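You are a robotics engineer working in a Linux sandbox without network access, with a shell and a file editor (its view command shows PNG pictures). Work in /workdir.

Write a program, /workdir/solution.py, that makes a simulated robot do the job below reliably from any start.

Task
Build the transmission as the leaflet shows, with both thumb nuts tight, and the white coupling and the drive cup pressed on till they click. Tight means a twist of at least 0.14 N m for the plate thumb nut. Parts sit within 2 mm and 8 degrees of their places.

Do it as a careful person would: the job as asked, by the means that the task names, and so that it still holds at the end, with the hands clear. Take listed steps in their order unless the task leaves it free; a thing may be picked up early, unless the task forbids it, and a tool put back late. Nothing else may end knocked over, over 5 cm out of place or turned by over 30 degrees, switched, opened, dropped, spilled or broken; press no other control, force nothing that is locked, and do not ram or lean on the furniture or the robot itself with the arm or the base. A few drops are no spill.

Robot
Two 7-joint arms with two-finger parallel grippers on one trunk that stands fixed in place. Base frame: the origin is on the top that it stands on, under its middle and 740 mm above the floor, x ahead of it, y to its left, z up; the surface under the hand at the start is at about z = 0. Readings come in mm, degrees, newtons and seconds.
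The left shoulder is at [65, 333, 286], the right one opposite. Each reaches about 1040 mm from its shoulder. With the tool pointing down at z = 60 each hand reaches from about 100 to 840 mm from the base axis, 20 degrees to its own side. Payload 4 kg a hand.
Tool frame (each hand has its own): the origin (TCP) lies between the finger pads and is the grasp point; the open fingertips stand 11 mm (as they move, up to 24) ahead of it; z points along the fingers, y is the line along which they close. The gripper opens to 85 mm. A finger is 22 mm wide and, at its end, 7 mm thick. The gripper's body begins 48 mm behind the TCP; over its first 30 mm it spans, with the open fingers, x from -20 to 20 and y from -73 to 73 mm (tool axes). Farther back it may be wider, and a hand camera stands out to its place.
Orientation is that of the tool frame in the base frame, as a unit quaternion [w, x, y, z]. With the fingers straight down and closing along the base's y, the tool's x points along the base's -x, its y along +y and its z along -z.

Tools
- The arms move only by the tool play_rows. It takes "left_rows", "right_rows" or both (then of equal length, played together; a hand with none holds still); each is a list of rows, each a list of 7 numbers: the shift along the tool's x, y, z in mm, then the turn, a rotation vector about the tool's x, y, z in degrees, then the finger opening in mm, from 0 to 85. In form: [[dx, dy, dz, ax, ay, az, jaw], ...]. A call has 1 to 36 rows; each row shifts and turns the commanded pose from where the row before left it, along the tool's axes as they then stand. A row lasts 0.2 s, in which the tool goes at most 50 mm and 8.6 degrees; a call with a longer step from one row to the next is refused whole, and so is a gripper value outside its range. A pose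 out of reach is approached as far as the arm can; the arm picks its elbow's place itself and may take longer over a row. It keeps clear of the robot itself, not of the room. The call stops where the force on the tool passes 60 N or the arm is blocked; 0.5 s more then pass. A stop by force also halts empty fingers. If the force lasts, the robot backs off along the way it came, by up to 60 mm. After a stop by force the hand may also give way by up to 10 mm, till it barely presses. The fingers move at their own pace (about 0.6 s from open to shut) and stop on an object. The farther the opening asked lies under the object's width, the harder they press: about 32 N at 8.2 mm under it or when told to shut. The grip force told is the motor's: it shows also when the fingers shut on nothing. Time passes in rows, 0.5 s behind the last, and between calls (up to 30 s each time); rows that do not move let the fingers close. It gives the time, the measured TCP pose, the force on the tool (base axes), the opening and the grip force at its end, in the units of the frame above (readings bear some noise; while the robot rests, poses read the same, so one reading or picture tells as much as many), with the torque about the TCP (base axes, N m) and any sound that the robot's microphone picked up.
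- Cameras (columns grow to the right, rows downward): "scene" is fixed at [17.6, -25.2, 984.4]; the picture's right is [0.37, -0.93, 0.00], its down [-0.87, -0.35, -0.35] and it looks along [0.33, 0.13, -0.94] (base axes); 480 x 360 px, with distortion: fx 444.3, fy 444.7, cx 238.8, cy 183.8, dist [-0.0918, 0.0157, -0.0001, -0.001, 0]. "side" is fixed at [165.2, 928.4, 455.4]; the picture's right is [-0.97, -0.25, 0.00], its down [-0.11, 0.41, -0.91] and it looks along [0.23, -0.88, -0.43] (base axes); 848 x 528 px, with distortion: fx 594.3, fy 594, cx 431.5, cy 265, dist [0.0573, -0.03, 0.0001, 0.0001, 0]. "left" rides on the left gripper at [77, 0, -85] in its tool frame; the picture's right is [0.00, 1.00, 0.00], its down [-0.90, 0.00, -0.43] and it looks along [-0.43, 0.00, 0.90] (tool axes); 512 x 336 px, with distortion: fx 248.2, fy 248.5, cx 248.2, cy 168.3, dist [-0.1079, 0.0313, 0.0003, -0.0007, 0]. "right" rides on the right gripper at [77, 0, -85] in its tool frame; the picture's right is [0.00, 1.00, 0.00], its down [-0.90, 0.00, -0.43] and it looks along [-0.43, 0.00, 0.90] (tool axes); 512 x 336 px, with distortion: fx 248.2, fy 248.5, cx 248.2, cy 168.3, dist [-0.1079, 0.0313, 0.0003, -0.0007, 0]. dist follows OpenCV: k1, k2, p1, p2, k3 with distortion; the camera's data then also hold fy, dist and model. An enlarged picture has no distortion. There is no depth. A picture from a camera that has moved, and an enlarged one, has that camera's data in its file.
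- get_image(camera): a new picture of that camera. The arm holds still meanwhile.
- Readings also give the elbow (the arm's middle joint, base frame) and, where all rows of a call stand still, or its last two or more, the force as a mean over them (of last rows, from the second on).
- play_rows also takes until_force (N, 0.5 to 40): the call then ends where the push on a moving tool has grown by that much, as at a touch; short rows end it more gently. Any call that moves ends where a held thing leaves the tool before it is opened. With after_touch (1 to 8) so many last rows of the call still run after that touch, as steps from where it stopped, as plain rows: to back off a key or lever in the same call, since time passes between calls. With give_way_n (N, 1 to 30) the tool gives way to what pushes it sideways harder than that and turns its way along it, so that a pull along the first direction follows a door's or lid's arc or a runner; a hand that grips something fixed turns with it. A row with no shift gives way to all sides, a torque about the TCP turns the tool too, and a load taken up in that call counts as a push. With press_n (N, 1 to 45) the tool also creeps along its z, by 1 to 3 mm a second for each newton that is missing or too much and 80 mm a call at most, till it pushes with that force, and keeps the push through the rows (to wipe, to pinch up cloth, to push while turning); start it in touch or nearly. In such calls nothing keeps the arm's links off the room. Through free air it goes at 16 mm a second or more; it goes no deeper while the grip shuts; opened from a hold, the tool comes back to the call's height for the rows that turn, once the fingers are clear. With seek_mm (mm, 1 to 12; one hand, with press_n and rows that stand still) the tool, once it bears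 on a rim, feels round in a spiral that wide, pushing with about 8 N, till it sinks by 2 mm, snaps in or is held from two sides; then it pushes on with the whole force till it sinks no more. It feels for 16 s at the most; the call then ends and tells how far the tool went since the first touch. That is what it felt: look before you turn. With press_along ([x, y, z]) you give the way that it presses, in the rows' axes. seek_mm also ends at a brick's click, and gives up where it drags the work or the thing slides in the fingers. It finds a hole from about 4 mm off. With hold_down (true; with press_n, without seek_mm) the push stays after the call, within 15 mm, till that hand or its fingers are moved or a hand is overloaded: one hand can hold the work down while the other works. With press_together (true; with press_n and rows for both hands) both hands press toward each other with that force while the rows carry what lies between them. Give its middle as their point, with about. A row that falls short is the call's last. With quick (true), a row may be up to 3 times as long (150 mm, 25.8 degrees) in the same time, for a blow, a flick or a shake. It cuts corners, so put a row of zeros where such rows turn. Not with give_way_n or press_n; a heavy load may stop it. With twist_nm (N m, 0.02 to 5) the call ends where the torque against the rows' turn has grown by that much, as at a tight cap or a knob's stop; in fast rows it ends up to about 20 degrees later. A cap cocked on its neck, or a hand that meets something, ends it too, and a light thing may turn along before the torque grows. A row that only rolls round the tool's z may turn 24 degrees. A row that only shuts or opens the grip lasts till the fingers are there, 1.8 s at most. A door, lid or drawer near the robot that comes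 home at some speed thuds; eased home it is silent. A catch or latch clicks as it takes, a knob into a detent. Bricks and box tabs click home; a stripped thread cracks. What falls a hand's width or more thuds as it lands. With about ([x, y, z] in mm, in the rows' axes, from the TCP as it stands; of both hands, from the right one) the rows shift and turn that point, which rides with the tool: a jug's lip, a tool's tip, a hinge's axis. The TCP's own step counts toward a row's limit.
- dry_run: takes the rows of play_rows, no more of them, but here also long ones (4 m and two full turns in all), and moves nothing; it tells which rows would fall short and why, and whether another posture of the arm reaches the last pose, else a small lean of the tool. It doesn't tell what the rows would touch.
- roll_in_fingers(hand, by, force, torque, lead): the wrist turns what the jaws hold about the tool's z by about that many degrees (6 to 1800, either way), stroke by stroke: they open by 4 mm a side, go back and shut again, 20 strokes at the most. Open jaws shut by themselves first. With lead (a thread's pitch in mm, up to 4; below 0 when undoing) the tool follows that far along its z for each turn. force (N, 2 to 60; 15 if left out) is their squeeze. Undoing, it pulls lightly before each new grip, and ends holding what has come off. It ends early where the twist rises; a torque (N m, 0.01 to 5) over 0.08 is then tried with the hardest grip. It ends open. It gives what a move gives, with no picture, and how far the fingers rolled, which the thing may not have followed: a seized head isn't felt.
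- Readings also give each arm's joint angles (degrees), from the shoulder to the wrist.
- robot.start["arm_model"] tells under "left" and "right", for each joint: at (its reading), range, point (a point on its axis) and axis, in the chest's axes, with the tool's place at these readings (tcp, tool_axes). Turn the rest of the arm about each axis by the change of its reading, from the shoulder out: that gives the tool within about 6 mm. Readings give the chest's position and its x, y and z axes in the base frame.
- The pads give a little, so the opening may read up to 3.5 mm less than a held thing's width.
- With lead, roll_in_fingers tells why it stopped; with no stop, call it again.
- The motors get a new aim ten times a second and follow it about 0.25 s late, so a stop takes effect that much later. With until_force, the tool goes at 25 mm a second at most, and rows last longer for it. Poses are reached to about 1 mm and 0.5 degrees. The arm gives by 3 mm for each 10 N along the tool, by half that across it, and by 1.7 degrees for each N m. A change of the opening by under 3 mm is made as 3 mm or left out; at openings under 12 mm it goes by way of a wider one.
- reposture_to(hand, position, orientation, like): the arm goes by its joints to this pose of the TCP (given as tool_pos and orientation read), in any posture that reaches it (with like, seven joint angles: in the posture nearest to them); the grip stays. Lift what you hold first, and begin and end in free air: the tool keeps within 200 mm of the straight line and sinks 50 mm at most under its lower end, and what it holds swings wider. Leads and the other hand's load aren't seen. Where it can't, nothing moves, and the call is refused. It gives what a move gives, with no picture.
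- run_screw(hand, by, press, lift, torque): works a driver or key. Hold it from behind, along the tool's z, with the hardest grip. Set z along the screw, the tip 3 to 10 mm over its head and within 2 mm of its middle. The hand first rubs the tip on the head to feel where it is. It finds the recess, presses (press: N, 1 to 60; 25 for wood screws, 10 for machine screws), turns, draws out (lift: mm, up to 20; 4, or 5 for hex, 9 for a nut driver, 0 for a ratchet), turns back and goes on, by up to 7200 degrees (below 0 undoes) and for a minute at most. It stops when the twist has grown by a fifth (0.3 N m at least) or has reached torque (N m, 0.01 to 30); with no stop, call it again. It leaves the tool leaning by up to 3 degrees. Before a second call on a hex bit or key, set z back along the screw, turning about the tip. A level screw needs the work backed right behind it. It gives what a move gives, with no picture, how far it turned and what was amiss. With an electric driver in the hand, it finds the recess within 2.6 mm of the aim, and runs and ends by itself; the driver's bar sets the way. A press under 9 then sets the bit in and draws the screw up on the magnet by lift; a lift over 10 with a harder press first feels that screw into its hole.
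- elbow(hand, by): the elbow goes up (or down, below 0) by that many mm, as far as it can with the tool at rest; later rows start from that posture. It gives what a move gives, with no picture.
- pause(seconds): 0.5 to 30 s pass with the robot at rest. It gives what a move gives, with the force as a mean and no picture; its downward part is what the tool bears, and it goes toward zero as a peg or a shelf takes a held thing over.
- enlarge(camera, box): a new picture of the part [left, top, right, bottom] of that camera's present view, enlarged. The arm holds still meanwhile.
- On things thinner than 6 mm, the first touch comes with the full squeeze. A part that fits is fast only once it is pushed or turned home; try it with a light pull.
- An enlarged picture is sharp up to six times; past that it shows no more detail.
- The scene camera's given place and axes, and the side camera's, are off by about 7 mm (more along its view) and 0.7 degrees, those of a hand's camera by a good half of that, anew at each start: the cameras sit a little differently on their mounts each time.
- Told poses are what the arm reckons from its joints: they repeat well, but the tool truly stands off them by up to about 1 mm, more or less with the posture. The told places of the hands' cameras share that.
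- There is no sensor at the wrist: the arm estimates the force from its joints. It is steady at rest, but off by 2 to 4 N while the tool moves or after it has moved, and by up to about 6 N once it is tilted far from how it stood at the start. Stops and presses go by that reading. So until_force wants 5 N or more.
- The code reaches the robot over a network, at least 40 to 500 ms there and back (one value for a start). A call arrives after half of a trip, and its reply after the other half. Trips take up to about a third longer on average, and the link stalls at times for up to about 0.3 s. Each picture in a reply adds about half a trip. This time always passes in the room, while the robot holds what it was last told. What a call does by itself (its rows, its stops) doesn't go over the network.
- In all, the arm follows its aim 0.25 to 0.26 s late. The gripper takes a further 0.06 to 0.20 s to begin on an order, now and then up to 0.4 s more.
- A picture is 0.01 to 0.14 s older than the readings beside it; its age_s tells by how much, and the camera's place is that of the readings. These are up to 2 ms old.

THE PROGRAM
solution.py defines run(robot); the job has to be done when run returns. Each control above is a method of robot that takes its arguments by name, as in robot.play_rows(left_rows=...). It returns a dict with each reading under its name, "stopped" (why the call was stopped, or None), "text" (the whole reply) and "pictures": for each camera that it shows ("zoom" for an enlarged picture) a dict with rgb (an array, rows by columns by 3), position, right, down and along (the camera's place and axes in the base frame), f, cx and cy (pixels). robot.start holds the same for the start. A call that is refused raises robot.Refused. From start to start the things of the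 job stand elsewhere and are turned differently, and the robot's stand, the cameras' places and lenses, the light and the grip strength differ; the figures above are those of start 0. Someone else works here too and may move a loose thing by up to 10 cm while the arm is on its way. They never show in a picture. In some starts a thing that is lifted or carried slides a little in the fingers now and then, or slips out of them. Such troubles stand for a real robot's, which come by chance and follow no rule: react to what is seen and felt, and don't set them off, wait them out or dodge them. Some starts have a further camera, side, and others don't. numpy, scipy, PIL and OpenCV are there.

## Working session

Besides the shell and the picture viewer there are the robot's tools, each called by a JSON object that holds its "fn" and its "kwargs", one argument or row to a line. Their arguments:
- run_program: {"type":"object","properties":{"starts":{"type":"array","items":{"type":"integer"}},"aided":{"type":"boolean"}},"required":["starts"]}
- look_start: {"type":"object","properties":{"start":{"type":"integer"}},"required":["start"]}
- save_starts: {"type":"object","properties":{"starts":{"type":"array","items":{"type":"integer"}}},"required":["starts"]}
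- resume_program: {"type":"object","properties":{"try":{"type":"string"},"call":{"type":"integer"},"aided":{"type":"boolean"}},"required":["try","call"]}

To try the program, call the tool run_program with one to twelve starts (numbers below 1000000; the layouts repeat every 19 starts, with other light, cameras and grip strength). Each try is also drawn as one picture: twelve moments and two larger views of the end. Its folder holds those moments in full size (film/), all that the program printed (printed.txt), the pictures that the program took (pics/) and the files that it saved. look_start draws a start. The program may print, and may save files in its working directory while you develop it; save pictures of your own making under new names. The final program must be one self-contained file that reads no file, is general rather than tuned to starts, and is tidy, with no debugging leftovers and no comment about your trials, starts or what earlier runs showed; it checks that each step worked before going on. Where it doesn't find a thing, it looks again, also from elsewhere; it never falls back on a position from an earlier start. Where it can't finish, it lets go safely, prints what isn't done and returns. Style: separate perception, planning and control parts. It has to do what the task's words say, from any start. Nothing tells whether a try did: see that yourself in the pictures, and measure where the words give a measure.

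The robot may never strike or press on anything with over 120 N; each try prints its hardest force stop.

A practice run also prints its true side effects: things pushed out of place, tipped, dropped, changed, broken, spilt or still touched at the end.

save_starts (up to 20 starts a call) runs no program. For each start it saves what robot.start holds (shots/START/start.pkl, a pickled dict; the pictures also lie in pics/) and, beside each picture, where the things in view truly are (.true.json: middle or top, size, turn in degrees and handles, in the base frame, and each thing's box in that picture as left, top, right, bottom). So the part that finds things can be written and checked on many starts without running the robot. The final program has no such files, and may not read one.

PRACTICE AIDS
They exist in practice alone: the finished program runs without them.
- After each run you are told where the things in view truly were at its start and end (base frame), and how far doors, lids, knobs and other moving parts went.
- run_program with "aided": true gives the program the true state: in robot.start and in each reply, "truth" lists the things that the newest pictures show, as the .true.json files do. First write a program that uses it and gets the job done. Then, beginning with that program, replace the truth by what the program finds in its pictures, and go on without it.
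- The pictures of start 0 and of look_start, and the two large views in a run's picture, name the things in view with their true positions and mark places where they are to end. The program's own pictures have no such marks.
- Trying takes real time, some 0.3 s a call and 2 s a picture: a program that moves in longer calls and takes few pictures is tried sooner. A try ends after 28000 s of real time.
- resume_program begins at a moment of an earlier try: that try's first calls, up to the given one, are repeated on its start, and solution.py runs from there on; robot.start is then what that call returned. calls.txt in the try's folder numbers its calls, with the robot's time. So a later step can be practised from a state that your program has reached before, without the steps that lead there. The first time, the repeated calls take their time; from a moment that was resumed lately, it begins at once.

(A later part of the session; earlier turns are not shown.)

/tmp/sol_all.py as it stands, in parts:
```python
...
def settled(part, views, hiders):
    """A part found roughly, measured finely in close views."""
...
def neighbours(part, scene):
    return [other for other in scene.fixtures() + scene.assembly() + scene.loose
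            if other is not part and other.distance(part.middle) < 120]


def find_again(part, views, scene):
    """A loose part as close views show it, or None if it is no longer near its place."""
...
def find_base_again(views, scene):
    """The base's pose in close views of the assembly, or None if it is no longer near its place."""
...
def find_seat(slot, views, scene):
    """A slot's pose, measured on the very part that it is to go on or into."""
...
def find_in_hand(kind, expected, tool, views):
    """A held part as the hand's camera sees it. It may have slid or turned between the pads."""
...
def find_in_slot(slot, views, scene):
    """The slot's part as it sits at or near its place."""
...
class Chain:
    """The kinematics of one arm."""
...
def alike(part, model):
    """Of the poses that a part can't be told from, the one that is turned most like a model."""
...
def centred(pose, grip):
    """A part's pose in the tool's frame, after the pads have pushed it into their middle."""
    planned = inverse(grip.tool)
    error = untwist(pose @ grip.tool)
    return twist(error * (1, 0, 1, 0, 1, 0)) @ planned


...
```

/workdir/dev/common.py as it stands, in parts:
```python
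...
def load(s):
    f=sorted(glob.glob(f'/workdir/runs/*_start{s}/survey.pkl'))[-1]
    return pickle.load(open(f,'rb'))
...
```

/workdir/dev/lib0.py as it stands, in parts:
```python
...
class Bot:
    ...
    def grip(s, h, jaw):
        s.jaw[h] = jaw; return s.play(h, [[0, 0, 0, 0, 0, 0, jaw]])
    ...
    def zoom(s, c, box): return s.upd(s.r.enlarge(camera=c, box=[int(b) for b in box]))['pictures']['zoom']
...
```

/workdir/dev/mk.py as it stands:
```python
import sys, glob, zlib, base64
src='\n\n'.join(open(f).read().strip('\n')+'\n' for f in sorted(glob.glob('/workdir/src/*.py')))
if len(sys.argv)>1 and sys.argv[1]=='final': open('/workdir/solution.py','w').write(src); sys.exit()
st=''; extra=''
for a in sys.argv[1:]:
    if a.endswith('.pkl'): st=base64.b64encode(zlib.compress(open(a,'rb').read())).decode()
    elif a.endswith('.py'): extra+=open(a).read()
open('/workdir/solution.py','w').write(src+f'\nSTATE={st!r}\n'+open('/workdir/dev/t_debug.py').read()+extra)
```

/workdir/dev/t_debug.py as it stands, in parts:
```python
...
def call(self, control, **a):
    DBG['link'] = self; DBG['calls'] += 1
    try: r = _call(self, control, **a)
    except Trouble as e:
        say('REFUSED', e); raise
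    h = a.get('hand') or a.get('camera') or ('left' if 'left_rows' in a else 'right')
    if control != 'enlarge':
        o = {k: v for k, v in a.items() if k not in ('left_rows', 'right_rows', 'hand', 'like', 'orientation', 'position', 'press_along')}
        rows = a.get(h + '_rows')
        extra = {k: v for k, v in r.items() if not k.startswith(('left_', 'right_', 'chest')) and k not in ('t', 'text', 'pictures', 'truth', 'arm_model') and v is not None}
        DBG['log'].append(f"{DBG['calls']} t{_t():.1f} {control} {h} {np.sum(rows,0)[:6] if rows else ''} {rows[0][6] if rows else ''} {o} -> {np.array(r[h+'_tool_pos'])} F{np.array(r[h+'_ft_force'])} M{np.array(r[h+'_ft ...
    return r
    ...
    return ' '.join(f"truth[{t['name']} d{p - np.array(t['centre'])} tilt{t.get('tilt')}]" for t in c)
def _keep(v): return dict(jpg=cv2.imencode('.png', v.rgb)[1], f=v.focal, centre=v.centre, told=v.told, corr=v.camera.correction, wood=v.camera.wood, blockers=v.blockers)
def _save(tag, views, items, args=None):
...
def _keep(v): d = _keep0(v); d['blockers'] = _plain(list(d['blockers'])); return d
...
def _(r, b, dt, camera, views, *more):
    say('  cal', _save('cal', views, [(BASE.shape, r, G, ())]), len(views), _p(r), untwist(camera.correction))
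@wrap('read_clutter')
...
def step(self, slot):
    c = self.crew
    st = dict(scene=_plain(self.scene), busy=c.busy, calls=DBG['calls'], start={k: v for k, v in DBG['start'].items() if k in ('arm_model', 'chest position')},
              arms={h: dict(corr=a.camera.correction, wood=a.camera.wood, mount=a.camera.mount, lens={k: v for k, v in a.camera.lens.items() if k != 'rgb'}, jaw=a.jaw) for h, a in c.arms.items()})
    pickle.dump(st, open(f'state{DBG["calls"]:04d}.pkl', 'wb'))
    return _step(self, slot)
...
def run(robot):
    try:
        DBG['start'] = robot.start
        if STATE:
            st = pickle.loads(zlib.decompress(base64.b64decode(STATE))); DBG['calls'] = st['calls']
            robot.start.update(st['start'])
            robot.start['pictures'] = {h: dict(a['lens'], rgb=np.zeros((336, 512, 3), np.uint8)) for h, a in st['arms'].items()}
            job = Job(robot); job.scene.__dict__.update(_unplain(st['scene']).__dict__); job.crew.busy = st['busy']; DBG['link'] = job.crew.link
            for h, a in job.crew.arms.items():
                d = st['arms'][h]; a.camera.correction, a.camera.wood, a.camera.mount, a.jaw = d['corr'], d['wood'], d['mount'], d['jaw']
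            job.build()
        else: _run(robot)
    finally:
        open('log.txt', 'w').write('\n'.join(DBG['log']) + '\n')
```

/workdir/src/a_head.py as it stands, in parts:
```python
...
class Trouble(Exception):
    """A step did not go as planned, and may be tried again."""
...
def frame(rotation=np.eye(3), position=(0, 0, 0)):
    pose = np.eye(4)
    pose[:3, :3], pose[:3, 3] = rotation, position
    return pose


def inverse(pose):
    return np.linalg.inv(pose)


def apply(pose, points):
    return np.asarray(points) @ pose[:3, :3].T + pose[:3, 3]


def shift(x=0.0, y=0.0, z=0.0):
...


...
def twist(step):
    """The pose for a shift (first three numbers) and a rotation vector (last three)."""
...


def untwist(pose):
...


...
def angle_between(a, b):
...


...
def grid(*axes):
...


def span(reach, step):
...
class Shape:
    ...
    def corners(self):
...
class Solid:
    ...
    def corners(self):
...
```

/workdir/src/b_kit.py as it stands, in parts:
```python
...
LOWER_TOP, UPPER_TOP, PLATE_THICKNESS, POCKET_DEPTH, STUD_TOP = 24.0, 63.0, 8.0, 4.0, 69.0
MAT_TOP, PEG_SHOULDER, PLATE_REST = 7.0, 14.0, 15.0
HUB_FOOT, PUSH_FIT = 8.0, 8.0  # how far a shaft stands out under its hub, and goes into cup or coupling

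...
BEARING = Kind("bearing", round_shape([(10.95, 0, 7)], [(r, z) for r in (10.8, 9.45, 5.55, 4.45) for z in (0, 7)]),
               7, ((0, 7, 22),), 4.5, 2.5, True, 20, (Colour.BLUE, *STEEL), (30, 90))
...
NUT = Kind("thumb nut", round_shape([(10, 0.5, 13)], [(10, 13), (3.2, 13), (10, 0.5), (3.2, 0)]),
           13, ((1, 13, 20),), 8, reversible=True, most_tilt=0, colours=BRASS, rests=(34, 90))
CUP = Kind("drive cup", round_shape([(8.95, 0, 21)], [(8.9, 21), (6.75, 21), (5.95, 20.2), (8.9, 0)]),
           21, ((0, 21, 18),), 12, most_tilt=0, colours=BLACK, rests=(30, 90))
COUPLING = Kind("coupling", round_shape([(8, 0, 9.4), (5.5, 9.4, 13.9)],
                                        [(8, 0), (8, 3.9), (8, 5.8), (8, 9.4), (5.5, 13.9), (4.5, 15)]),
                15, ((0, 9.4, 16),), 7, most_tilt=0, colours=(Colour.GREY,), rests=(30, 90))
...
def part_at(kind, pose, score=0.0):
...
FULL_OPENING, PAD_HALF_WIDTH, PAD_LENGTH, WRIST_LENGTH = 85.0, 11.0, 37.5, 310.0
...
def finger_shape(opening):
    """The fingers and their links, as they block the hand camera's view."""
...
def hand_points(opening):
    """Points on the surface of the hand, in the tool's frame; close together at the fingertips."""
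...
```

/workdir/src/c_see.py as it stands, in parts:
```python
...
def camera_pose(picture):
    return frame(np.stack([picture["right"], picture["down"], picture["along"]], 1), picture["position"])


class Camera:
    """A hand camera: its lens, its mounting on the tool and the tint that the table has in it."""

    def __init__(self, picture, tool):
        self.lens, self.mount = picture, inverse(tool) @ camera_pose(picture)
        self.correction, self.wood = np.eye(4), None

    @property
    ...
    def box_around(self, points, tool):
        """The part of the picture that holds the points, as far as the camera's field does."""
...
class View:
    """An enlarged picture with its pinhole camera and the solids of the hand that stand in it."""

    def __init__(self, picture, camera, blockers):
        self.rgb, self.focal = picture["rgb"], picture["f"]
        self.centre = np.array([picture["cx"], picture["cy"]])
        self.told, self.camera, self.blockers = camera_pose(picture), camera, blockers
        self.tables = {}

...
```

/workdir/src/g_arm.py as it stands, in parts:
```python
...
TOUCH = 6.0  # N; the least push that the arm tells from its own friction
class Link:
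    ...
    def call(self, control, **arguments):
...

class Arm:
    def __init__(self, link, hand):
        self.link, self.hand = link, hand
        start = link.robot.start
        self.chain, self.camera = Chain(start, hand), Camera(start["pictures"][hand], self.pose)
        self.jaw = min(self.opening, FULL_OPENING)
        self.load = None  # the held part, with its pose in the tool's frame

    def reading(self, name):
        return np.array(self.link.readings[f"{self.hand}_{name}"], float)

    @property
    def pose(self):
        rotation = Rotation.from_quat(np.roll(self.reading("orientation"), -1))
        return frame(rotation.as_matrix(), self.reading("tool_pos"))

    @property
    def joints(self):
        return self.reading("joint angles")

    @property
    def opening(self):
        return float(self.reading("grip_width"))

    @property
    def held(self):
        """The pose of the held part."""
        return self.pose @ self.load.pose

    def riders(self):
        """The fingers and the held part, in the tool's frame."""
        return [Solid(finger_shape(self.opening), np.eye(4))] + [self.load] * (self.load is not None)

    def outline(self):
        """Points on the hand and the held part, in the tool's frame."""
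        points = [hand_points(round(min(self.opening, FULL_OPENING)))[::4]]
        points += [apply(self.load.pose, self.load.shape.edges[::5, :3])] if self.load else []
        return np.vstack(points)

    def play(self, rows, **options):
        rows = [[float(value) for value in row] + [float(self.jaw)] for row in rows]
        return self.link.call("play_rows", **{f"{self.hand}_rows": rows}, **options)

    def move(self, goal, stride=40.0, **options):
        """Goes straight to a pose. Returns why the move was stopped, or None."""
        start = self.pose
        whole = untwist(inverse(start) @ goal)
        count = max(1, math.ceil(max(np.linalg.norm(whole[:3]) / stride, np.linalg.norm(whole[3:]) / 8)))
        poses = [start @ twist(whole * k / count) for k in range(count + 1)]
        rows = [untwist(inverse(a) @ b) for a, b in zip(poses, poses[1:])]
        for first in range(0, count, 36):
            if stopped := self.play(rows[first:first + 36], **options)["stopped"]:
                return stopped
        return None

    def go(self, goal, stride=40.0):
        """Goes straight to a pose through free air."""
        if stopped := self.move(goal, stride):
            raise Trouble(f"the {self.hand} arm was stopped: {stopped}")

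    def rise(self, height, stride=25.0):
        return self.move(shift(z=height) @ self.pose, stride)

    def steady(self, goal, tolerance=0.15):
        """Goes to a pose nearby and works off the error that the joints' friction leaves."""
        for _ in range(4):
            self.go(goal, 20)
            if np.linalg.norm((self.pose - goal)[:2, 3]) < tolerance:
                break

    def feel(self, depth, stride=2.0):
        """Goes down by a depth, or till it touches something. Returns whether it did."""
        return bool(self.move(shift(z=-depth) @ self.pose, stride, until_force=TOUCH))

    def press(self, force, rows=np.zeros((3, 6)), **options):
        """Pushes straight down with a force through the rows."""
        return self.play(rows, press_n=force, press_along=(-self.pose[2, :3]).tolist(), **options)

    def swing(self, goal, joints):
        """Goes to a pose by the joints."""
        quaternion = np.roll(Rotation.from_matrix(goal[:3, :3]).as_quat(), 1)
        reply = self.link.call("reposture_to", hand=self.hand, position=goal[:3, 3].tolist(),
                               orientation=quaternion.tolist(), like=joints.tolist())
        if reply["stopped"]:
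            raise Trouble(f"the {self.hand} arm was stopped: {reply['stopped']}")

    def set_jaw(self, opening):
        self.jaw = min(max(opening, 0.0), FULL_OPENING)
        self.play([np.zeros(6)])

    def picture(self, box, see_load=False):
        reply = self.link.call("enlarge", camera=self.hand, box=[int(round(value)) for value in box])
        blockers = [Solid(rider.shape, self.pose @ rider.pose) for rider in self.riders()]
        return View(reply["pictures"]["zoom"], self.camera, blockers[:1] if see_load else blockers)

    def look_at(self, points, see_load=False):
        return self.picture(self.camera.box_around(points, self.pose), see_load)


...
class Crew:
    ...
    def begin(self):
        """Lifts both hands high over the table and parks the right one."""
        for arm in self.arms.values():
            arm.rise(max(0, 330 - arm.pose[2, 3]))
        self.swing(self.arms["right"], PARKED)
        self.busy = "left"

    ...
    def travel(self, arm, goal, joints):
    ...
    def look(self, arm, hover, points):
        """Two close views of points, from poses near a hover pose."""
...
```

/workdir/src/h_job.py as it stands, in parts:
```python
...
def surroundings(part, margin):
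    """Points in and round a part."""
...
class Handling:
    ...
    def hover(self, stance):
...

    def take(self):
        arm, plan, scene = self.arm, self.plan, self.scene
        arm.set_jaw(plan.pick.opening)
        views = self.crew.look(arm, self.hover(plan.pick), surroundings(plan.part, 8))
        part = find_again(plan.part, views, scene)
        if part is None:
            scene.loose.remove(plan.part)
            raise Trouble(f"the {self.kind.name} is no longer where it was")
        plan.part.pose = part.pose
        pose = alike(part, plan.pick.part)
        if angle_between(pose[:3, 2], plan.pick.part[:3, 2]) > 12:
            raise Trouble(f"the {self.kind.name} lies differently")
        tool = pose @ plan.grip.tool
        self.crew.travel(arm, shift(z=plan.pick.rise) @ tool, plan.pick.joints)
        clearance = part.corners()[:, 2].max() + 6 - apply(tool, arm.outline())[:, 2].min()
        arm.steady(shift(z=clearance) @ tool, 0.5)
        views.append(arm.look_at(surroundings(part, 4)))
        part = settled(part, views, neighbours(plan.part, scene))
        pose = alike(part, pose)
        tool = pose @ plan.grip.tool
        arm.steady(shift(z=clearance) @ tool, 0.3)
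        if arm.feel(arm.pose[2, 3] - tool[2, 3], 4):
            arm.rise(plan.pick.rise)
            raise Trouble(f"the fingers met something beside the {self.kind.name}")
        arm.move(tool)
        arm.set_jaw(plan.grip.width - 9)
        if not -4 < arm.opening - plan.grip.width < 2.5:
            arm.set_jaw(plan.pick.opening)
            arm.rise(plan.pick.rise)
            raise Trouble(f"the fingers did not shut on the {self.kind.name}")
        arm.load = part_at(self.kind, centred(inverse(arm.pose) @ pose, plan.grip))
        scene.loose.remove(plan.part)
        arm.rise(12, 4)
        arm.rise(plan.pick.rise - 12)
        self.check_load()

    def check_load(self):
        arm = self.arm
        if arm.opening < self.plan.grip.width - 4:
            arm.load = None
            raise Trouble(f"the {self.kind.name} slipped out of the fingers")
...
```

```bash
cd /workdir/runs/013_start0; head -52 printed.txt; tail -3 calls.txt | cut -c1-300
```

```text
[0. 0. 0.] {} cam err [ 1.27 -0.54 -0.77] [-0.02 -0.1  -0.16] read-cam [-1.17  0.74  0.97]
[0. 0. 0.] {} cam err [ 1.28 -0.53 -0.78] [-0.02 -0.09 -0.16] read-cam [-1.18  0.73  0.98]
[  0.   0. -30.] {} cam err [ 0.82 -0.27 -0.91] [-0.05 -0.14 -0.15] read-cam [-0.72  0.67  0.81]
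[0. 0. 0.] {} cam err [ 0.86 -0.32 -0.66] [-0.02 -0.1  -0.15] read-cam [-0.86  0.62  1.06]
[  0.   0. -10.] {} cam err [ 0.43 -0.49 -0.92] [-0.05 -0.13 -0.17] read-cam [-0.73  0.59  1.02]
[ 0.  0. -4.] {} cam err [ 0.91 -0.35 -1.11] [-0.03 -0.14 -0.15] read-cam [-1.11  0.35  0.71]
[ 0.  0. -2.] {} cam err [ 0.98 -0.15 -1.06] [-0.03 -0.1  -0.16] read-cam [-1.08  0.45  0.76]
[ 0.  0. -2.] {} cam err [ 0.88 -0.15 -1.17] [-0.03 -0.09 -0.16] read-cam [-0.78  0.45  0.87]
[0.3 0.  0. ] {} cam err [ 0.59 -0.14 -1.09] [-0.02 -0.09 -0.16] read-cam [-0.89  0.34  0.89]
[0.3 0.  0. ] {} cam err [ 0.29 -0.15 -1.08] [-0.03 -0.09 -0.16] read-cam [-0.89  0.35  0.88]
[0.3 0.  0. ] {} cam err [ 1.33 -0.74 -1.04] [-0.02 -0.12 -0.15] read-cam [-0.73  0.34  0.84]
[-0.3  0.   0. ] {} cam err [ 1.65 -0.74 -0.94] [-0.02 -0.12 -0.16] read-cam [-0.85  0.44  0.74]
[-0.3  0.   0. ] {} cam err [ 0.48 -0.06 -0.97] [-0.02 -0.1  -0.18] read-cam [-0.88  0.26  0.67]
[-0.3  0.   0. ] {} cam err [ 0.86 -0.06 -1.06] [-0.02 -0.1  -0.17] read-cam [-0.86  0.16  0.86]
[0.  0.3 0. ] {} cam err [ 0.86 -0.36 -1.06] [-0.02 -0.1  -0.17] read-cam [-0.86  0.16  0.86]
[0.  0.3 0. ] {} cam err [ 0.86 -0.66 -1.06] [-0.02 -0.1  -0.17] read-cam [-0.86  0.16  0.86]
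[0.  0.3 0. ] {} cam err [ 0.88 -0.95 -1.06] [-0.02 -0.1  -0.17] read-cam [-0.88  0.15  0.86]
[ 0.  -0.3  0. ] {} cam err [ 0.86 -0.66 -1.06] [-0.02 -0.1  -0.17] read-cam [-0.86  0.16  0.86]
[ 0.  -0.3  0. ] {} cam err [ 0.88 -0.35 -1.07] [-0.02 -0.1  -0.17] read-cam [-0.88  0.15  0.87]
[ 0.  -0.3  0. ] {} cam err [ 0.88 -0.05 -1.07] [-0.02 -0.1  -0.17] read-cam [-0.88  0.15  0.87]
[ 0.  0. -4.] {} cam err [ 0.76 -0.33 -0.36] [-0.03 -0.1  -0.15] read-cam [-0.76  0.63  0.96]
[ 0.5  0.  -4. ] {} cam err [ 0.93 -1.05 -1.02] [-0.03 -0.13 -0.15] read-cam [-1.03  0.35  0.92]
[ 0.   0.5 -4. ] {} cam err [ 0.92 -1.07 -1.51] [-0.05 -0.14 -0.14] read-cam [-1.02  0.67  1.11]
[ 0. -1. -4.] {} cam err [ 0.93 -0.36 -0.94] [-0.04 -0.13 -0.15] read-cam [-1.03 -0.04  0.64]
[-1.  0. -4.] {} cam err [ 1.56 -0.22 -1.36] [-0.02 -0.1  -0.15] read-cam [-1.16  0.32  0.96]
[ 0.  0. 10.] {} cam err [ 1.02 -0.37 -0.21] [ 0.01 -0.06 -0.15] read-cam [-0.62  0.17  1.01]
[  0.   0. -10.] {} cam err [ 0.92 -0.95 -0.72] [-0.02 -0.13 -0.16] read-cam [-0.92  0.85  0.92]
[20.  0.  0.] {} cam err [ 1.02 -0.44 -1.12] [-0.03 -0.14 -0.14] read-cam [-0.92  0.14  0.82]
[  0.   0. -10.] {} cam err [ 0.83 -0.46 -0.84] [-0.03 -0.12 -0.15] read-cam [-0.93  0.46  0.84]
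[ 0. 20.  0.] {} cam err [ 1.04 -0.75 -0.82] [-0.07 -0.13 -0.18] read-cam [-0.84  0.55  0.92]
[  0.   0. -10.] {} cam err [ 0.6  -0.47 -0.62] [-0.06 -0.14 -0.14] read-cam [-1.    0.47  0.72]
[  0. -20.   0.] {} cam err [ 0.77 -0.77 -0.79] [ 0.02 -0.08 -0.15] read-cam [-0.57  1.27  1.39]
[  0.   0. -10.] {} cam err [ 0.83 -0.68 -1.02] [-0.03 -0.13 -0.17] read-cam [-1.03  0.18  0.62]
[ 0.  0. -6.] {'until_force': 6} cam err [ 1.13 -0.39 -1.14] [-0.03 -0.13 -0.17] read-cam [-1.13  0.39  0.84]
[ 0.  0. -6.] {'until_force': 6} cam err [ 0.83 -0.47 -1.52] [-0.03 -0.13 -0.17] read-cam [-1.13  0.47  0.82]
[0. 0. 0.] {} cam err [ 1.01 -0.23 -1.41] [-0.1   0.3  -0.07] read-cam [-1.01  0.33  1.01]
[0. 0. 0.] {} cam err [ 1.02 -0.22 -1.31] [-0.09  0.31 -0.07] read-cam [-1.02  0.42  0.91]
[  0.   0. -30.] {} cam err [ 0.68 -0.73 -1.19] [-0.12  0.29 -0.07] read-cam [-0.98  0.33  0.79]
[0. 0. 0.] {} cam err [ 0.65 -0.74 -1.03] [-0.07  0.32 -0.08] read-cam [-0.85  0.34  1.03]
[  0.   0. -10.] {} cam err [ 0.92  0.22 -0.85] [-0.09  0.33 -0.09] read-cam [-1.22  0.38  1.25]
[ 0.  0. -4.] {} cam err [ 0.91 -0.45 -0.41] [-0.1   0.31 -0.08] read-cam [-0.71  0.45  0.61]
[ 0.  0. -2.] {} cam err [ 0.54 -0.61 -1.01] [-0.09  0.31 -0.06] read-cam [-1.34  0.21  0.91]
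[ 0.  0. -2.] {} cam err [ 0.42 -0.55 -0.93] [-0.11  0.32 -0.06] read-cam [-0.82  0.35  0.73]
[0.3 0.  0. ] {} cam err [ 1.26 -0.16 -0.85] [-0.08  0.34 -0.07] read-cam [-0.96  0.16  0.95]
[0.3 0.  0. ] {} cam err [ 0.88 -0.15 -0.85] [-0.07  0.34 -0.06] read-cam [-0.98  0.05  0.85]
[0.3 0.  0. ] {} cam err [ 0.58 -0.15 -0.85] [-0.07  0.34 -0.06] read-cam [-0.98  0.05  0.85]
[-0.3  0.   0. ] {} cam err [ 0.88 -0.15 -0.85] [-0.07  0.34 -0.06] read-cam [-0.98  0.05  0.85]
[-0.3  0.   0. ] {} cam err [ 1.18 -0.15 -0.85] [-0.07  0.34 -0.06] read-cam [-0.98  0.05  0.85]
[-0.3  0.   0. ] {} cam err [ 1.48 -0.15 -0.85] [-0.07  0.34 -0.06] read-cam [-0.98  0.05  0.85]
[0.  0.3 0. ] {} cam err [ 1.48 -0.45 -0.85] [-0.07  0.34 -0.06] read-cam [-0.98  0.05  0.85]
[0.  0.3 0. ] {} cam err [ 1.15  0.04 -0.95] [-0.08  0.34 -0.08] read-cam [-1.15  0.46  0.95]
[0.  0.3 0. ] {} cam err [ 1.25 -0.25 -0.95] [-0.09  0.33 -0.07] read-cam [-1.15  0.45  0.95]
140 91.4 s enlarge
141 92.7 s play_rows
142 92.8 s enlarge
```

```bash
cd /workdir/runs/012_start0; sed 's/{"[lr][a-z]* joints allow[^}]*}//' log.txt | cut -c1-250 | tail -48; python3 - <<'EOF'
import cv2,numpy as np,glob
fs=sorted(glob.glob('pics/*zoom.png'))[-3:]
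cv2.imwrite('/tmp/a.png',np.hstack([cv2.resize(cv2.imread(f),(512,336)) for f in fs]))
EOF
```

```text
191 t285.7 play_rows right [ 64.81 -37.19  -0.48  -0.19   0.11   0.1 ] 30.0 {} -> [339.   53.3 126.9] F[ 0.  -0.5 -0.3] M[ 0.14 -0.02  0.01] w30.4 
193 t295.6 reposture_to right   {} -> [ 521.9 -329.   712.2] F[ 3.1  1.4 -1.1] M[-0.07  0.1  -0.13] w30.4 {}
194 t296.8 play_rows left [0. 0. 0. 0. 0. 0.] 23.5 {} -> [521.7 328.4 712.4] F[ 0.4 -0.8 -3. ] M[0.11 0.01 0.06] w23.6 
195 t301.4 reposture_to left   {} -> [434.8 407.6 163.1] F[ 0.4 -0.7 -1.3] M[ 0.16  0.13 -0.07] w23.6 {}
197 t303.1 play_rows left [-54.49  95.47   4.87   0.04   0.2   -0.08] 23.5 {} -> [531.1 352.5 162.6] F[ 0.4 -0.7 -0.9] M[0.11 0.06 0.04] w23.6 
199 t304.2 play_rows left [ 0.08 -1.29 -1.2  -0.33 -0.35 -0.07] 23.5 {} -> [529.9 353.5 164.5] F[ 0.1 -1.9 -1.5] M[ 0.26 -0.02  0.09] w23.6 
200 t305.7 play_rows left [ 6.34 -0.21 78.1   0.18  0.3   0.4 ] 23.5 {} -> [529.5 353.2  85.8] F[-0.1 -1.  -2.9] M[ 0.14 -0.03 -0.12] w23.6 
201 t306.6 play_rows left [-0.54  0.32 -0.3  -0.01 -0.19 -0.24] 23.5 {} -> [529.1 352.7  85.7] F[ 1.6 -1.1 -2.1] M[ 0.21  0.28 -0.15] w23.6 
202 t307.4 play_rows left [-0.05  0.72 -0.44  0.23 -0.27 -0.25] 23.5 {} -> [530.5 352.5  86.5] F[ 0.7 -1.1 -1.6] M[ 0.07  0.17 -0.07] w23.6 
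203 t308.3 play_rows left [ 0.22 -0.68  0.34 -0.06  0.38  0.41] 23.5 {} -> [529.8 352.2  86.3] F[ 1.  -1.  -0.9] M[-0.08  0.2  -0.13] w23.6 
205 t309.4 play_rows left [ 0.56 -0.01  0.18 -0.33 -0.02 -0.23] 23.5 {} -> [529.5 353.   86.3] F[ 0.6 -1.  -0.3] M[-0.08  0.14 -0.12] w23.6 
206 t310.3 play_rows left [-0.24  0.3   0.25  0.24 -0.27 -0.25] 23.5 {} -> [529.5 353.1  86.1] F[ 1.9 -1.9 -2. ] M[ 0.06  0.32 -0.06] w23.6 
207 t311.1 play_rows left [-0.36  0.29  0.06  0.02  0.46  0.4 ] 23.5 {} -> [529.7 352.6  86. ] F[-0.5 -1.7 -2.5] M[ 0.15  0.01 -0.04] w23.6 
208 t313.0 play_rows left [ 1.77 -0.09 21.14  0.    0.    0.  ] 23.5 {'until_force': 6.0} -> [530.3 352.6  64.5] F[ 0.2 -1.  -1.1] M[0.15 0.05 0.04] w23.6 
209 t313.8 play_rows left [ 0.11 -0.5  -0.3   0.24 -0.27 -0.25] 23.5 {} -> [529.9 352.6  65.3] F[-0.4 -0.6 -0.6] M[ 0.2  -0.07 -0.05] w23.6 
210 t315.1 play_rows left [0. 0. 0. 0. 0. 0.] 0.0 {} -> [529.9 352.5  65.1] F[-0.1 -2.  -1.6] M[ 0.3  -0.12 -0.05] w7.2 
211 t316.5 play_rows left [ -1.03  -0.05 -11.96   0.     0.     0.  ] 0.0 {} -> [529.5 352.3  76.8] F[-2.   0.  -2.5] M[ 0.16 -0.28 -0.19] w7.2 
212 t318.1 play_rows left [ -7.49  -0.39 -86.62   0.     0.     0.  ] 0.0 {} -> [529.6 352.6 164.5] F[ 0.4 -1.2 -1.7] M[ 0.29  0.12 -0.12] w7.2 
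214 t320.9 reposture_to left   {} -> [411.  177.3 314.1] F[ 0.6 -0.1 -1.8] M[ 0.19  0.18 -0.01] w7.2 {}
215 t323.1 play_rows left [-132.34   36.61  163.2     0.89    0.01   15.08] 0.0 {} -> [392.1  28.5 162.4] F[ 1.  -1.  -2.5] M[0.26 0.21 0.02] w7.2 
217 t325.3 reposture_to left   {} -> [297.  145.2 163.2] F[ 0.9 -1.8 -2.5] M[ 0.27  0.09 -0.07] w7.2 {}
220 t327.1 play_rows left [-2.46 43.38  3.14 -0.    0.13 -1.91] 0.0 {} -> [334.  121.3 159.8] F[-1.1 -1.6 -2.8] M[ 0.27 -0.16 -0.21] w7.2 
221 t328.3 play_rows left [ 4.42 -0.57 55.55  0.07  0.13 -0.07] 0.0 {} -> [333.4 121.7 104.3] F[ 0.3 -1.1 -1.1] M[ 0.1   0.07 -0.04] w7.2 
224 t329.9 play_rows left [ 0.94  0.61 10.82  0.19 -0.07 -0.17] 0.0 {} -> [333.1 121.8  93.2] F[ 1.7 -0.5 -1. ] M[ 0.05  0.31 -0.13] w7.2 
225 t330.7 play_rows left [ 0.08  0.95 -0.24  0.1  -0.13 -0.07] 0.0 {} -> [334.7 121.2  94. ] F[-0.1 -2.3 -2.3] M[ 0.27  0.04 -0.09] w7.2 
226 t331.6 play_rows left [-0.07 -0.75  0.57 -0.02  0.32  0.35] 0.0 {} -> [333.7 121.1  92.9] F[-0.6 -2.4 -2.3] M[ 0.33 -0.09 -0.04] w7.2 
227 t332.5 play_rows left [ 0.69  0.11  3.42 -0.24 -0.46 -0.06] 0.0 {} -> [334.3 121.4  89.5] F[ 1.7 -0.3 -1.6] M[ 0.11  0.3  -0.01] w7.2 
228 t333.3 play_rows left [-0.11 -0.3   0.07 -0.14  0.26 -0.06] 0.0 {} -> [334.  122.4  89.7] F[-0.1 -2.  -3.1] M[ 0.31 -0.05  0.02] w7.2 
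229 t334.2 play_rows left [-0.83  0.43  0.33  0.2  -0.07 -0.07] 0.0 {} -> [333.4 120.8  89.4] F[ 0.  -0.1 -2.8] M[-0.02  0.05 -0.03] w7.2 
230 t335.0 play_rows left [ 0.83  0.21 -0.11  0.2  -0.07 -0.07] 0.0 {} -> [334.7 121.1  89.4] F[-1.1 -1.7 -1.2] M[ 0.28 -0.1  -0.01] w7.2 
231 t336.9 play_rows left [0.83 0.04 9.32 0.   0.   0.  ] 0.0 {'until_force': 6.0} -> [334.4 122.   83. ] F[-0.7 -1.7 -0.8] M[ 0.33  0.04 -0.09] w7.2 {'stopped': "stopped in row 5 (left hand): the force on the tool changed by as much as was asked; th
232 t338.4 play_rows left [0. 0. 0. 0. 0. 0.] 15.5 {} -> [334.5 122.   83. ] F[-0.6 -2.  -1.2] M[ 0.33  0.03 -0.09] w15.2 
233 t339.9 play_rows left [ -7.09  -0.33 -79.91   0.     0.     0.  ] 15.5 {} -> [334.3 121.3 163.7] F[ 1.1 -1.2 -2.4] M[ 0.31  0.3  -0.13] w15.2 
234 t341.3 play_rows left [-61.51 -37.89   6.1   -0.25   0.06   1.93] 15.5 {} -> [271.5  85.3 162.8] F[ 1.2 -1.6 -2.4] M[0.37 0.37 0.1 ] w15.2 
236 t342.9 play_rows left [64.45 37.73 -5.54 -0.03 -0.43  0.48] 15.5 {} -> [336.5 123.1 162.1] F[-0.9 -1.  -0.8] M[ 0.18 -0.22 -0.06] w15.2 
238 t348.1 play_rows left [0. 0. 0. 0. 0. 0.] 23.5 {} -> [336.6 122.3 162.2] F[-1.  -1.1 -0.9] M[ 0.2  -0.17 -0.03] w23.2 
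239 t353.0 reposture_to left   {} -> [218.1 406.3 160.7] F[ 0.9 -2.4 -0.4] M[ 0.45  0.1  -0.35] w23.2 {}
241 t354.6 play_rows left [ 18.23 -72.44  -6.8   -0.01  -0.18   0.03] 23.5 {} -> [180.  471.  159.7] F[ 1.1 -2.  -2.9] M[ 0.33  0.25 -0.21] w23.2 
243 t356.1 play_rows left [ 0.44  0.73 -0.39 -0.18  0.25  0.13] 23.5 {} -> [181.  471.1 159.5] F[ 0.1 -1.6 -1.4] M[ 0.3   0.04 -0.13] w23.2 
244 t357.8 play_rows left [30.31 -0.05 76.08  0.   -0.28 -0.06] 23.5 {} -> [181.4 470.5  78. ] F[-0.3 -0.5 -0.4] M[0.1  0.01 0.  ] w23.2 
245 t358.6 play_rows left [ 0.07 -0.61  0.4   0.    0.35 -0.01] 23.5 {} -> [180.9 471.   77.5] F[ 0.5 -1.5 -2.5] M[0.15 0.22 0.  ] w23.2 
247 t359.7 play_rows left [-0.25 -0.1  -0.13  0.16 -0.2  -0.08] 23.5 {} -> [181.  471.1  77.6] F[ 1.9 -0.6 -2.1] M[ 0.05  0.4  -0.04] w23.2 
248 t360.6 play_rows left [-0.34 -0.1   0.02 -0.13  0.29  0.13] 23.5 {} -> [180.8 470.9  77.5] F[ 1.4 -2.3 -2.2] M[ 0.29  0.36 -0.15] w23.2 
249 t362.2 play_rows left [ 6.11 -0.09 15.23  0.    0.    0.  ] 23.5 {'until_force': 6.0} -> [180.6 471.4  62.3] F[-0.3 -1.  -1.5] M[ 0.22  0.14 -0.21] w23.2 
250 t363.0 play_rows left [ 0.22  0.39  1.22  0.12 -0.1  -0.07] 23.5 {} -> [180.8 470.5  61.4] F[ 0.6 -2.5 -1. ] M[ 0.34  0.17 -0.24] w23.2 
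251 t364.3 play_rows left [0. 0. 0. 0. 0. 0.] 0.0 {} -> [180.9 470.4  60.4] F[ 1.  -1.3 -1.1] M[ 0.16  0.29 -0.21] w7.2 
252 t365.8 play_rows left [ -4.46   0.04 -11.14   0.     0.     0.  ] 0.0 {} -> [180.7 469.8  72.4] F[ 0.  -1.3 -3.1] M[ 0.22  0.21 -0.21] w7.2 
253 t367.1 play_rows left [-32.29   0.33 -80.7    0.     0.     0.  ] 0.0 {} -> [180.7 470.3 149.2] F[ 0.5 -2.7 -1.9] M[ 0.26  0.05 -0.2 ] w0.0 {'stopped': 'stopped in row 4 (left hand): the held thing left the tool; the commanded pose is now the mea
```

View /tmp/a.png

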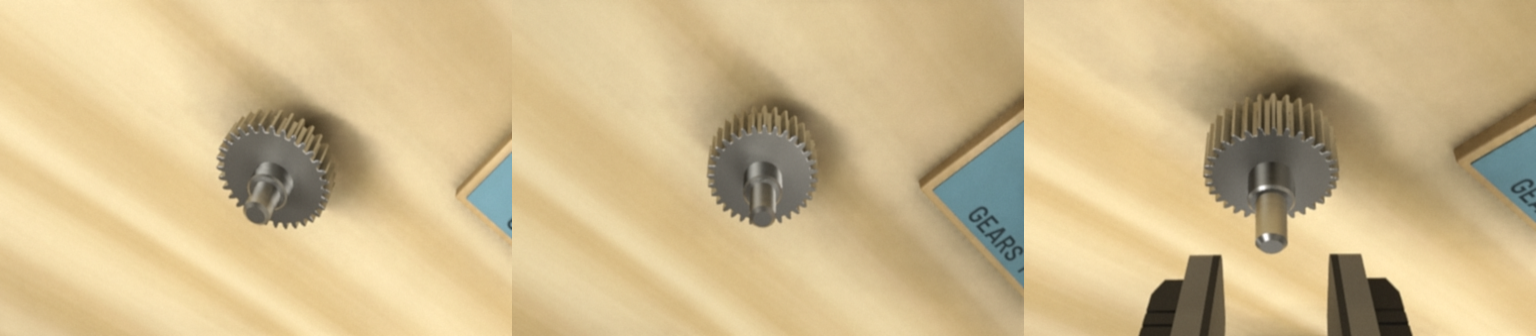

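```bash
cd /workdir; python3 - <<'EOF'
p='/workdir/src/c_see.py'; s=open(p).read()
s=s.replace('''    return frame(np.stack([picture["right"], picture["down"], picture["along"]], 1), picture["position"])
''','''    axes = np.stack([picture["right"], picture["down"], picture["along"]], 1)
    return frame(Rotation.from_matrix(axes).as_matrix(), picture["position"])
''')
s=s.replace('''    def __init__(self, picture, tool):
        self.lens, self.mount = picture, inverse(tool) @ camera_pose(picture)
        self.correction, self.wood = np.eye(4), None
''','''    def __init__(self, picture, reading):
        self.lens, self.pairs = picture, []
        self.correction, self.wood = np.eye(4), None
        self.learn(picture, reading)

    def learn(self, picture, reading):
        """The camera's place is told more exactly than the tool's. From all pairs of the two so far,
        this tells the mounting from the bias of the tool's readings."""
        self.pairs.append((reading, camera_pose(picture)))
        tools, cameras = np.array(self.pairs).swapaxes(0, 1)
        rows = np.vstack([*(np.hstack([tool[:3, :3], np.eye(3)]) for tool in tools), np.diag([0.3, 0.3, 3], 3)[:3]])
        offsets = np.r_[(cameras - tools)[:, :3, 3].ravel(), 0, 0, 0]
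        place, self.bias = np.linalg.lstsq(rows, offsets, rcond=None)[0].reshape(2, 3)
        self.mount = frame(Rotation.from_matrix((inverse(tools) @ cameras)[:, :3, :3]).mean().as_matrix(), place)
''')
s=s.replace('''    @property
    def eye(self):
        return self.pose[:3, 3]
''','''    @property
    def tool(self):
        return self.told @ inverse(self.camera.mount)

    @property
    def eye(self):
        return self.pose[:3, 3]
''')
open(p,'w').write(s)

p='/workdir/src/g_arm.py'; s=open(p).read()
a=s.index('class Arm:'); b=s.index('# ====',a)
s=s[:a]+'''class Arm:
    """One arm. Its moves are reckoned from the commanded pose, about which friction scatters the true one."""

    def __init__(self, link, hand):
        self.link, self.hand = link, hand
        start = link.robot.start
        self.chain, self.camera = Chain(start, hand), Camera(start["pictures"][hand], self.told)
        self.aim, self.samples = self.pose, 1
        self.jaw = min(self.opening, FULL_OPENING)
        self.load = None  # the held part, with its pose in the tool's frame

    def reading(self, name):
        return np.array(self.link.readings[f"{self.hand}_{name}"], float)

    @property
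    def told(self):
        rotation = Rotation.from_quat(np.roll(self.reading("orientation"), -1))
        return frame(rotation.as_matrix(), self.reading("tool_pos"))

    @property
    def pose(self):
        return shift(*self.camera.bias) @ self.told

    @property
    def joints(self):
        return self.reading("joint angles")

    @property
    def opening(self):
        return float(self.reading("grip_width"))

    def riders(self, tool=np.eye(4)):
        """The fingers and the held part."""
        fingers = Solid(finger_shape(self.opening), tool)
        return [fingers, part_at(self.load.kind, tool @ self.load.pose)] if self.load else [fingers]

    def outline(self):
        """Points on the hand and the held part, in the tool's frame."""
        points = [hand_points(round(min(self.opening, FULL_OPENING)))[::4]]
        points += [apply(self.load.pose, self.load.shape.edges[::5, :3])] if self.load else []
        return np.vstack(points)

    def arrive(self, goal=None):
        """Averages the measured pose into the commanded one; without a goal, the two are taken to agree."""
        if goal is None or np.linalg.norm((self.pose - goal)[:3, 3]) > 2:
            self.aim, self.samples = self.pose, 1
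        else:
            self.samples = min(self.samples + 1, 5)
            self.aim = goal @ twist(untwist(inverse(goal) @ self.pose) / self.samples)

    def play(self, rows, **options):
        rows = [[float(value) for value in row] + [float(self.jaw)] for row in rows]
        return self.link.call("play_rows", **{f"{self.hand}_rows": rows}, **options)

    def move(self, goal, stride=40.0, **options):
        """Goes straight to a pose. Returns why the move was stopped, or None."""
        whole = untwist(inverse(self.aim) @ goal)
        count = max(1, math.ceil(max(np.linalg.norm(whole[:3]) / stride, np.linalg.norm(whole[3:]) / 8)))
        poses = [twist(whole * k / count) for k in range(count + 1)]
        rows = [untwist(inverse(a) @ b) for a, b in zip(poses, poses[1:])]
        stops = (self.play(rows[first:first + 36], **options)["stopped"] for first in range(0, count, 36))
        stopped = next(filter(None, stops), None)
        self.arrive(None if stopped else goal)
        return stopped

    def go(self, goal, stride=40.0):
        """Goes straight to a pose through free air."""
        if stopped := self.move(goal, stride):
            raise Trouble(f"the {self.hand} arm was stopped: {stopped}")

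    def rise(self, height, stride=25.0):
        self.go(shift(z=height) @ self.aim, stride)

    def feel(self, goal, stride=2.0):
        """Goes straight to a pose, or till it touches something. Returns whether it did."""
        return bool(self.move(goal, stride, until_force=TOUCH))

    def press(self, force, rows=np.zeros((3, 6)), **options):
        """Pushes straight down with a force through the rows."""
        reply = self.play(rows, press_n=force, press_along=(-self.pose[2, :3]).tolist(), **options)
        self.arrive()
        return reply

    def swing(self, goal, joints):
        """Goes to a pose by the joints."""
        quaternion = np.roll(Rotation.from_matrix(goal[:3, :3]).as_quat(), 1)
        reply = self.link.call("reposture_to", hand=self.hand, position=(goal[:3, 3] - self.camera.bias).tolist(),
                               orientation=quaternion.tolist(), like=joints.tolist())
        self.samples = 1
        self.arrive(goal)
        if reply["stopped"]:
            raise Trouble(f"the {self.hand} arm was stopped: {reply['stopped']}")

    def set_jaw(self, opening):
        self.jaw = min(max(opening, 0.0), FULL_OPENING)
        self.play([np.zeros(6)])

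    def picture(self, box, see_load=False):
        reply = self.link.call("enlarge", camera=self.hand, box=[int(round(value)) for value in box])
        self.camera.learn(reply["pictures"]["zoom"], self.told)
        view = View(reply["pictures"]["zoom"], self.camera)
        view.blockers = self.riders(view.tool)[:1 if see_load else None]
        return view

    def look_at(self, points, see_load=False):
        return self.picture(self.camera.box_around(points, self.pose), see_load)


'''+s[b:]
s=s.replace("arm.rise(max(0, 330 - arm.pose[2, 3]))","arm.rise(max(0, 330 - arm.aim[2, 3]))")
open(p,'w').write(s)
p='/workdir/src/c_see.py'; s=open(p).read()
s=s.replace("def __init__(self, picture, camera, blockers):","def __init__(self, picture, camera, blockers=()):")
open(p,'w').write(s)

p='/workdir/src/h_job.py'; s=open(p).read()
a=s.index('    def take(self):'); b=s.index('# ====',a)
s=s[:a]+'''    def take(self):
        arm, plan, scene = self.arm, self.plan, self.scene
        arm.set_jaw(plan.pick.opening)
        views = self.crew.look(arm, self.hover(plan.pick), surroundings(plan.part, 8))
        part = find_again(plan.part, views, scene)
        if part is None:
            scene.loose.remove(plan.part)
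            raise Trouble(f"the {self.kind.name} is no longer where it was")
        plan.part.pose = part.pose
        pose = alike(part, plan.pick.part)
        if angle_between(pose[:3, 2], plan.pick.part[:3, 2]) > 12:
            raise Trouble(f"the {self.kind.name} lies differently")
        tool = pose @ plan.grip.tool
        self.crew.travel(arm, shift(z=plan.pick.rise) @ tool, plan.pick.joints)
        clearance = part.corners()[:, 2].max() + 6 - apply(tool, arm.outline())[:, 2].min()
        arm.go(shift(z=clearance) @ tool, 25)
        views.append(arm.look_at(surroundings(part, 4)))
        part = settled(part, views, neighbours(plan.part, scene))
        pose = alike(part, pose)
        if arm.feel(pose @ plan.grip.tool, 4):
            arm.rise(plan.pick.rise)
            raise Trouble(f"the fingers met something beside the {self.kind.name}")
        arm.set_jaw(plan.grip.width - 9)
        if not -4 < arm.opening - plan.grip.width < 2.5:
            arm.set_jaw(plan.pick.opening)
            arm.rise(plan.pick.rise)
            raise Trouble(f"the fingers did not shut on the {self.kind.name}")
        arm.load = part_at(self.kind, centred(inverse(arm.pose) @ pose, plan.grip))
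        scene.loose.remove(plan.part)
        arm.rise(12, 4)
        arm.rise(plan.pick.rise - 12, 15)
        self.check_load()

    def check_load(self):
        arm = self.arm
        view = arm.look_at(surroundings(arm.riders(arm.pose)[1], 4), see_load=True)
        found = find_in_hand(self.kind, view.tool @ arm.load.pose, view.tool, [view])
        arm.load = part_at(self.kind, inverse(view.tool) @ found.pose)

    def tool_for(self, seat, height):
        """The tool's pose with the held part's foot at a height over a seat."""
        return shift(z=height) @ alike(part_at(self.kind, seat), self.plan.place.part) @ inverse(self.arm.load.pose)

    def fit(self):
        arm, plan, scene, slot = self.arm, self.plan, self.scene, self.plan.slot
        face = apply(scene.base, grid(span(80, 20), span(28, 14), (LOWER_TOP, slot.mouth)))
        views = self.crew.look(arm, self.hover(plan.place), face)
        base = find_base_again(views, scene)
        if base is None:
            raise Trouble("the base is no longer where it was")
        scene.base, depth = base, slot.mouth - slot.z
        seat = find_seat(slot, views, scene)
        self.crew.travel(arm, self.tool_for(seat, plan.place.rise), plan.place.joints)
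        arm.go(self.tool_for(seat, depth + 18), 15)
        views.append(arm.look_at(apply(seat, grid((-30, 30), (-28, 28), [slot.mouth - slot.z]))))
        self.check_load()
        seat = find_seat(slot, views, scene)
        arm.go(self.tool_for(seat, depth + 6), 6)
        self.insert(seat)
        arm.set_jaw(plan.place.opening)
        arm.load = None
        arm.rise(plan.place.rise)
        views = self.crew.look(arm, self.hover(plan.place), surroundings(part_at(self.kind, seat), 8))
        found = find_in_slot(slot, views, scene)
        slot.filled = True

    def over(self, seat):
        """How far the held part's foot is over a seat."""
        return (self.arm.pose @ self.arm.load.pose - seat)[2, 3]

    def insert(self, seat):
        arm, kind = self.arm, self.kind
        arm.feel(self.tool_for(seat, -4))
        print("   over", self.over(seat), (self.arm.pose @ self.arm.load.pose - seat)[:2, 3])
        if kind is NUT:
            for _ in range(3):
                reply = arm.link.call("roll_in_fingers", hand=arm.hand, by=1440, force=15, torque=0.2, lead=1.0)
                print(reply["text"][:1600])
                print("   over", self.over(seat))
            arm.arrive()
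        elif kind in (CUP, COUPLING):
            for force in (12, 20, 30):
                print(arm.press(force)["text"][:1200])
                print("   over", self.over(seat))
        elif self.over(seat) > kind.drop + 1.5 - 1.5 * (kind is BEARING):
            print(arm.press(8, seek_mm=3)["text"][:1200])
            print("   over", self.over(seat))


'''+s[b:]
open(p,'w').write(s)
p='/workdir/src/b_kit.py'; s=open(p).read()
s=s.replace("HUB_FOOT, PUSH_FIT = 8.0, 8.0","HUB_FOOT, PUSH_FIT = 8.7, 8.0")
open(p,'w').write(s)
p='/workdir/dev/t_debug.py'; s=open(p).read()
s=s.replace("mount=a.camera.mount, lens","pairs=a.camera.pairs, lens").replace("a.camera.correction, a.camera.wood, a.camera.mount, a.jaw = d['corr'], d['wood'], d['mount'], d['jaw']",
"a.camera.correction, a.camera.wood, a.camera.pairs, a.jaw = d['corr'], d['wood'], d['pairs'][:-1], d['jaw']\n                T, C = d['pairs'][-1]; a.camera.learn(dict(right=C[:3,0], down=C[:3,1], along=C[:3,2], position=C[:3,3]), T); a.arrive()")
s=s.replace("if not k.startswith(('left_', 'right_', 'chest'))","if not k.startswith(('left', 'right', 'chest'))")
s=s.replace("untwist(camera.correction))","untwist(camera.correction), 'mount', camera.mount[:3,3], 'bias', camera.bias)")
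s=s.replace("def _keep(v): return dict(","def _keep(v): return dict(mount=v.camera.mount, ")
open(p,'w').write(s)
EOF
python3 dev/mk.py && python3 -c "import solution"
```

```text
(no output)
```

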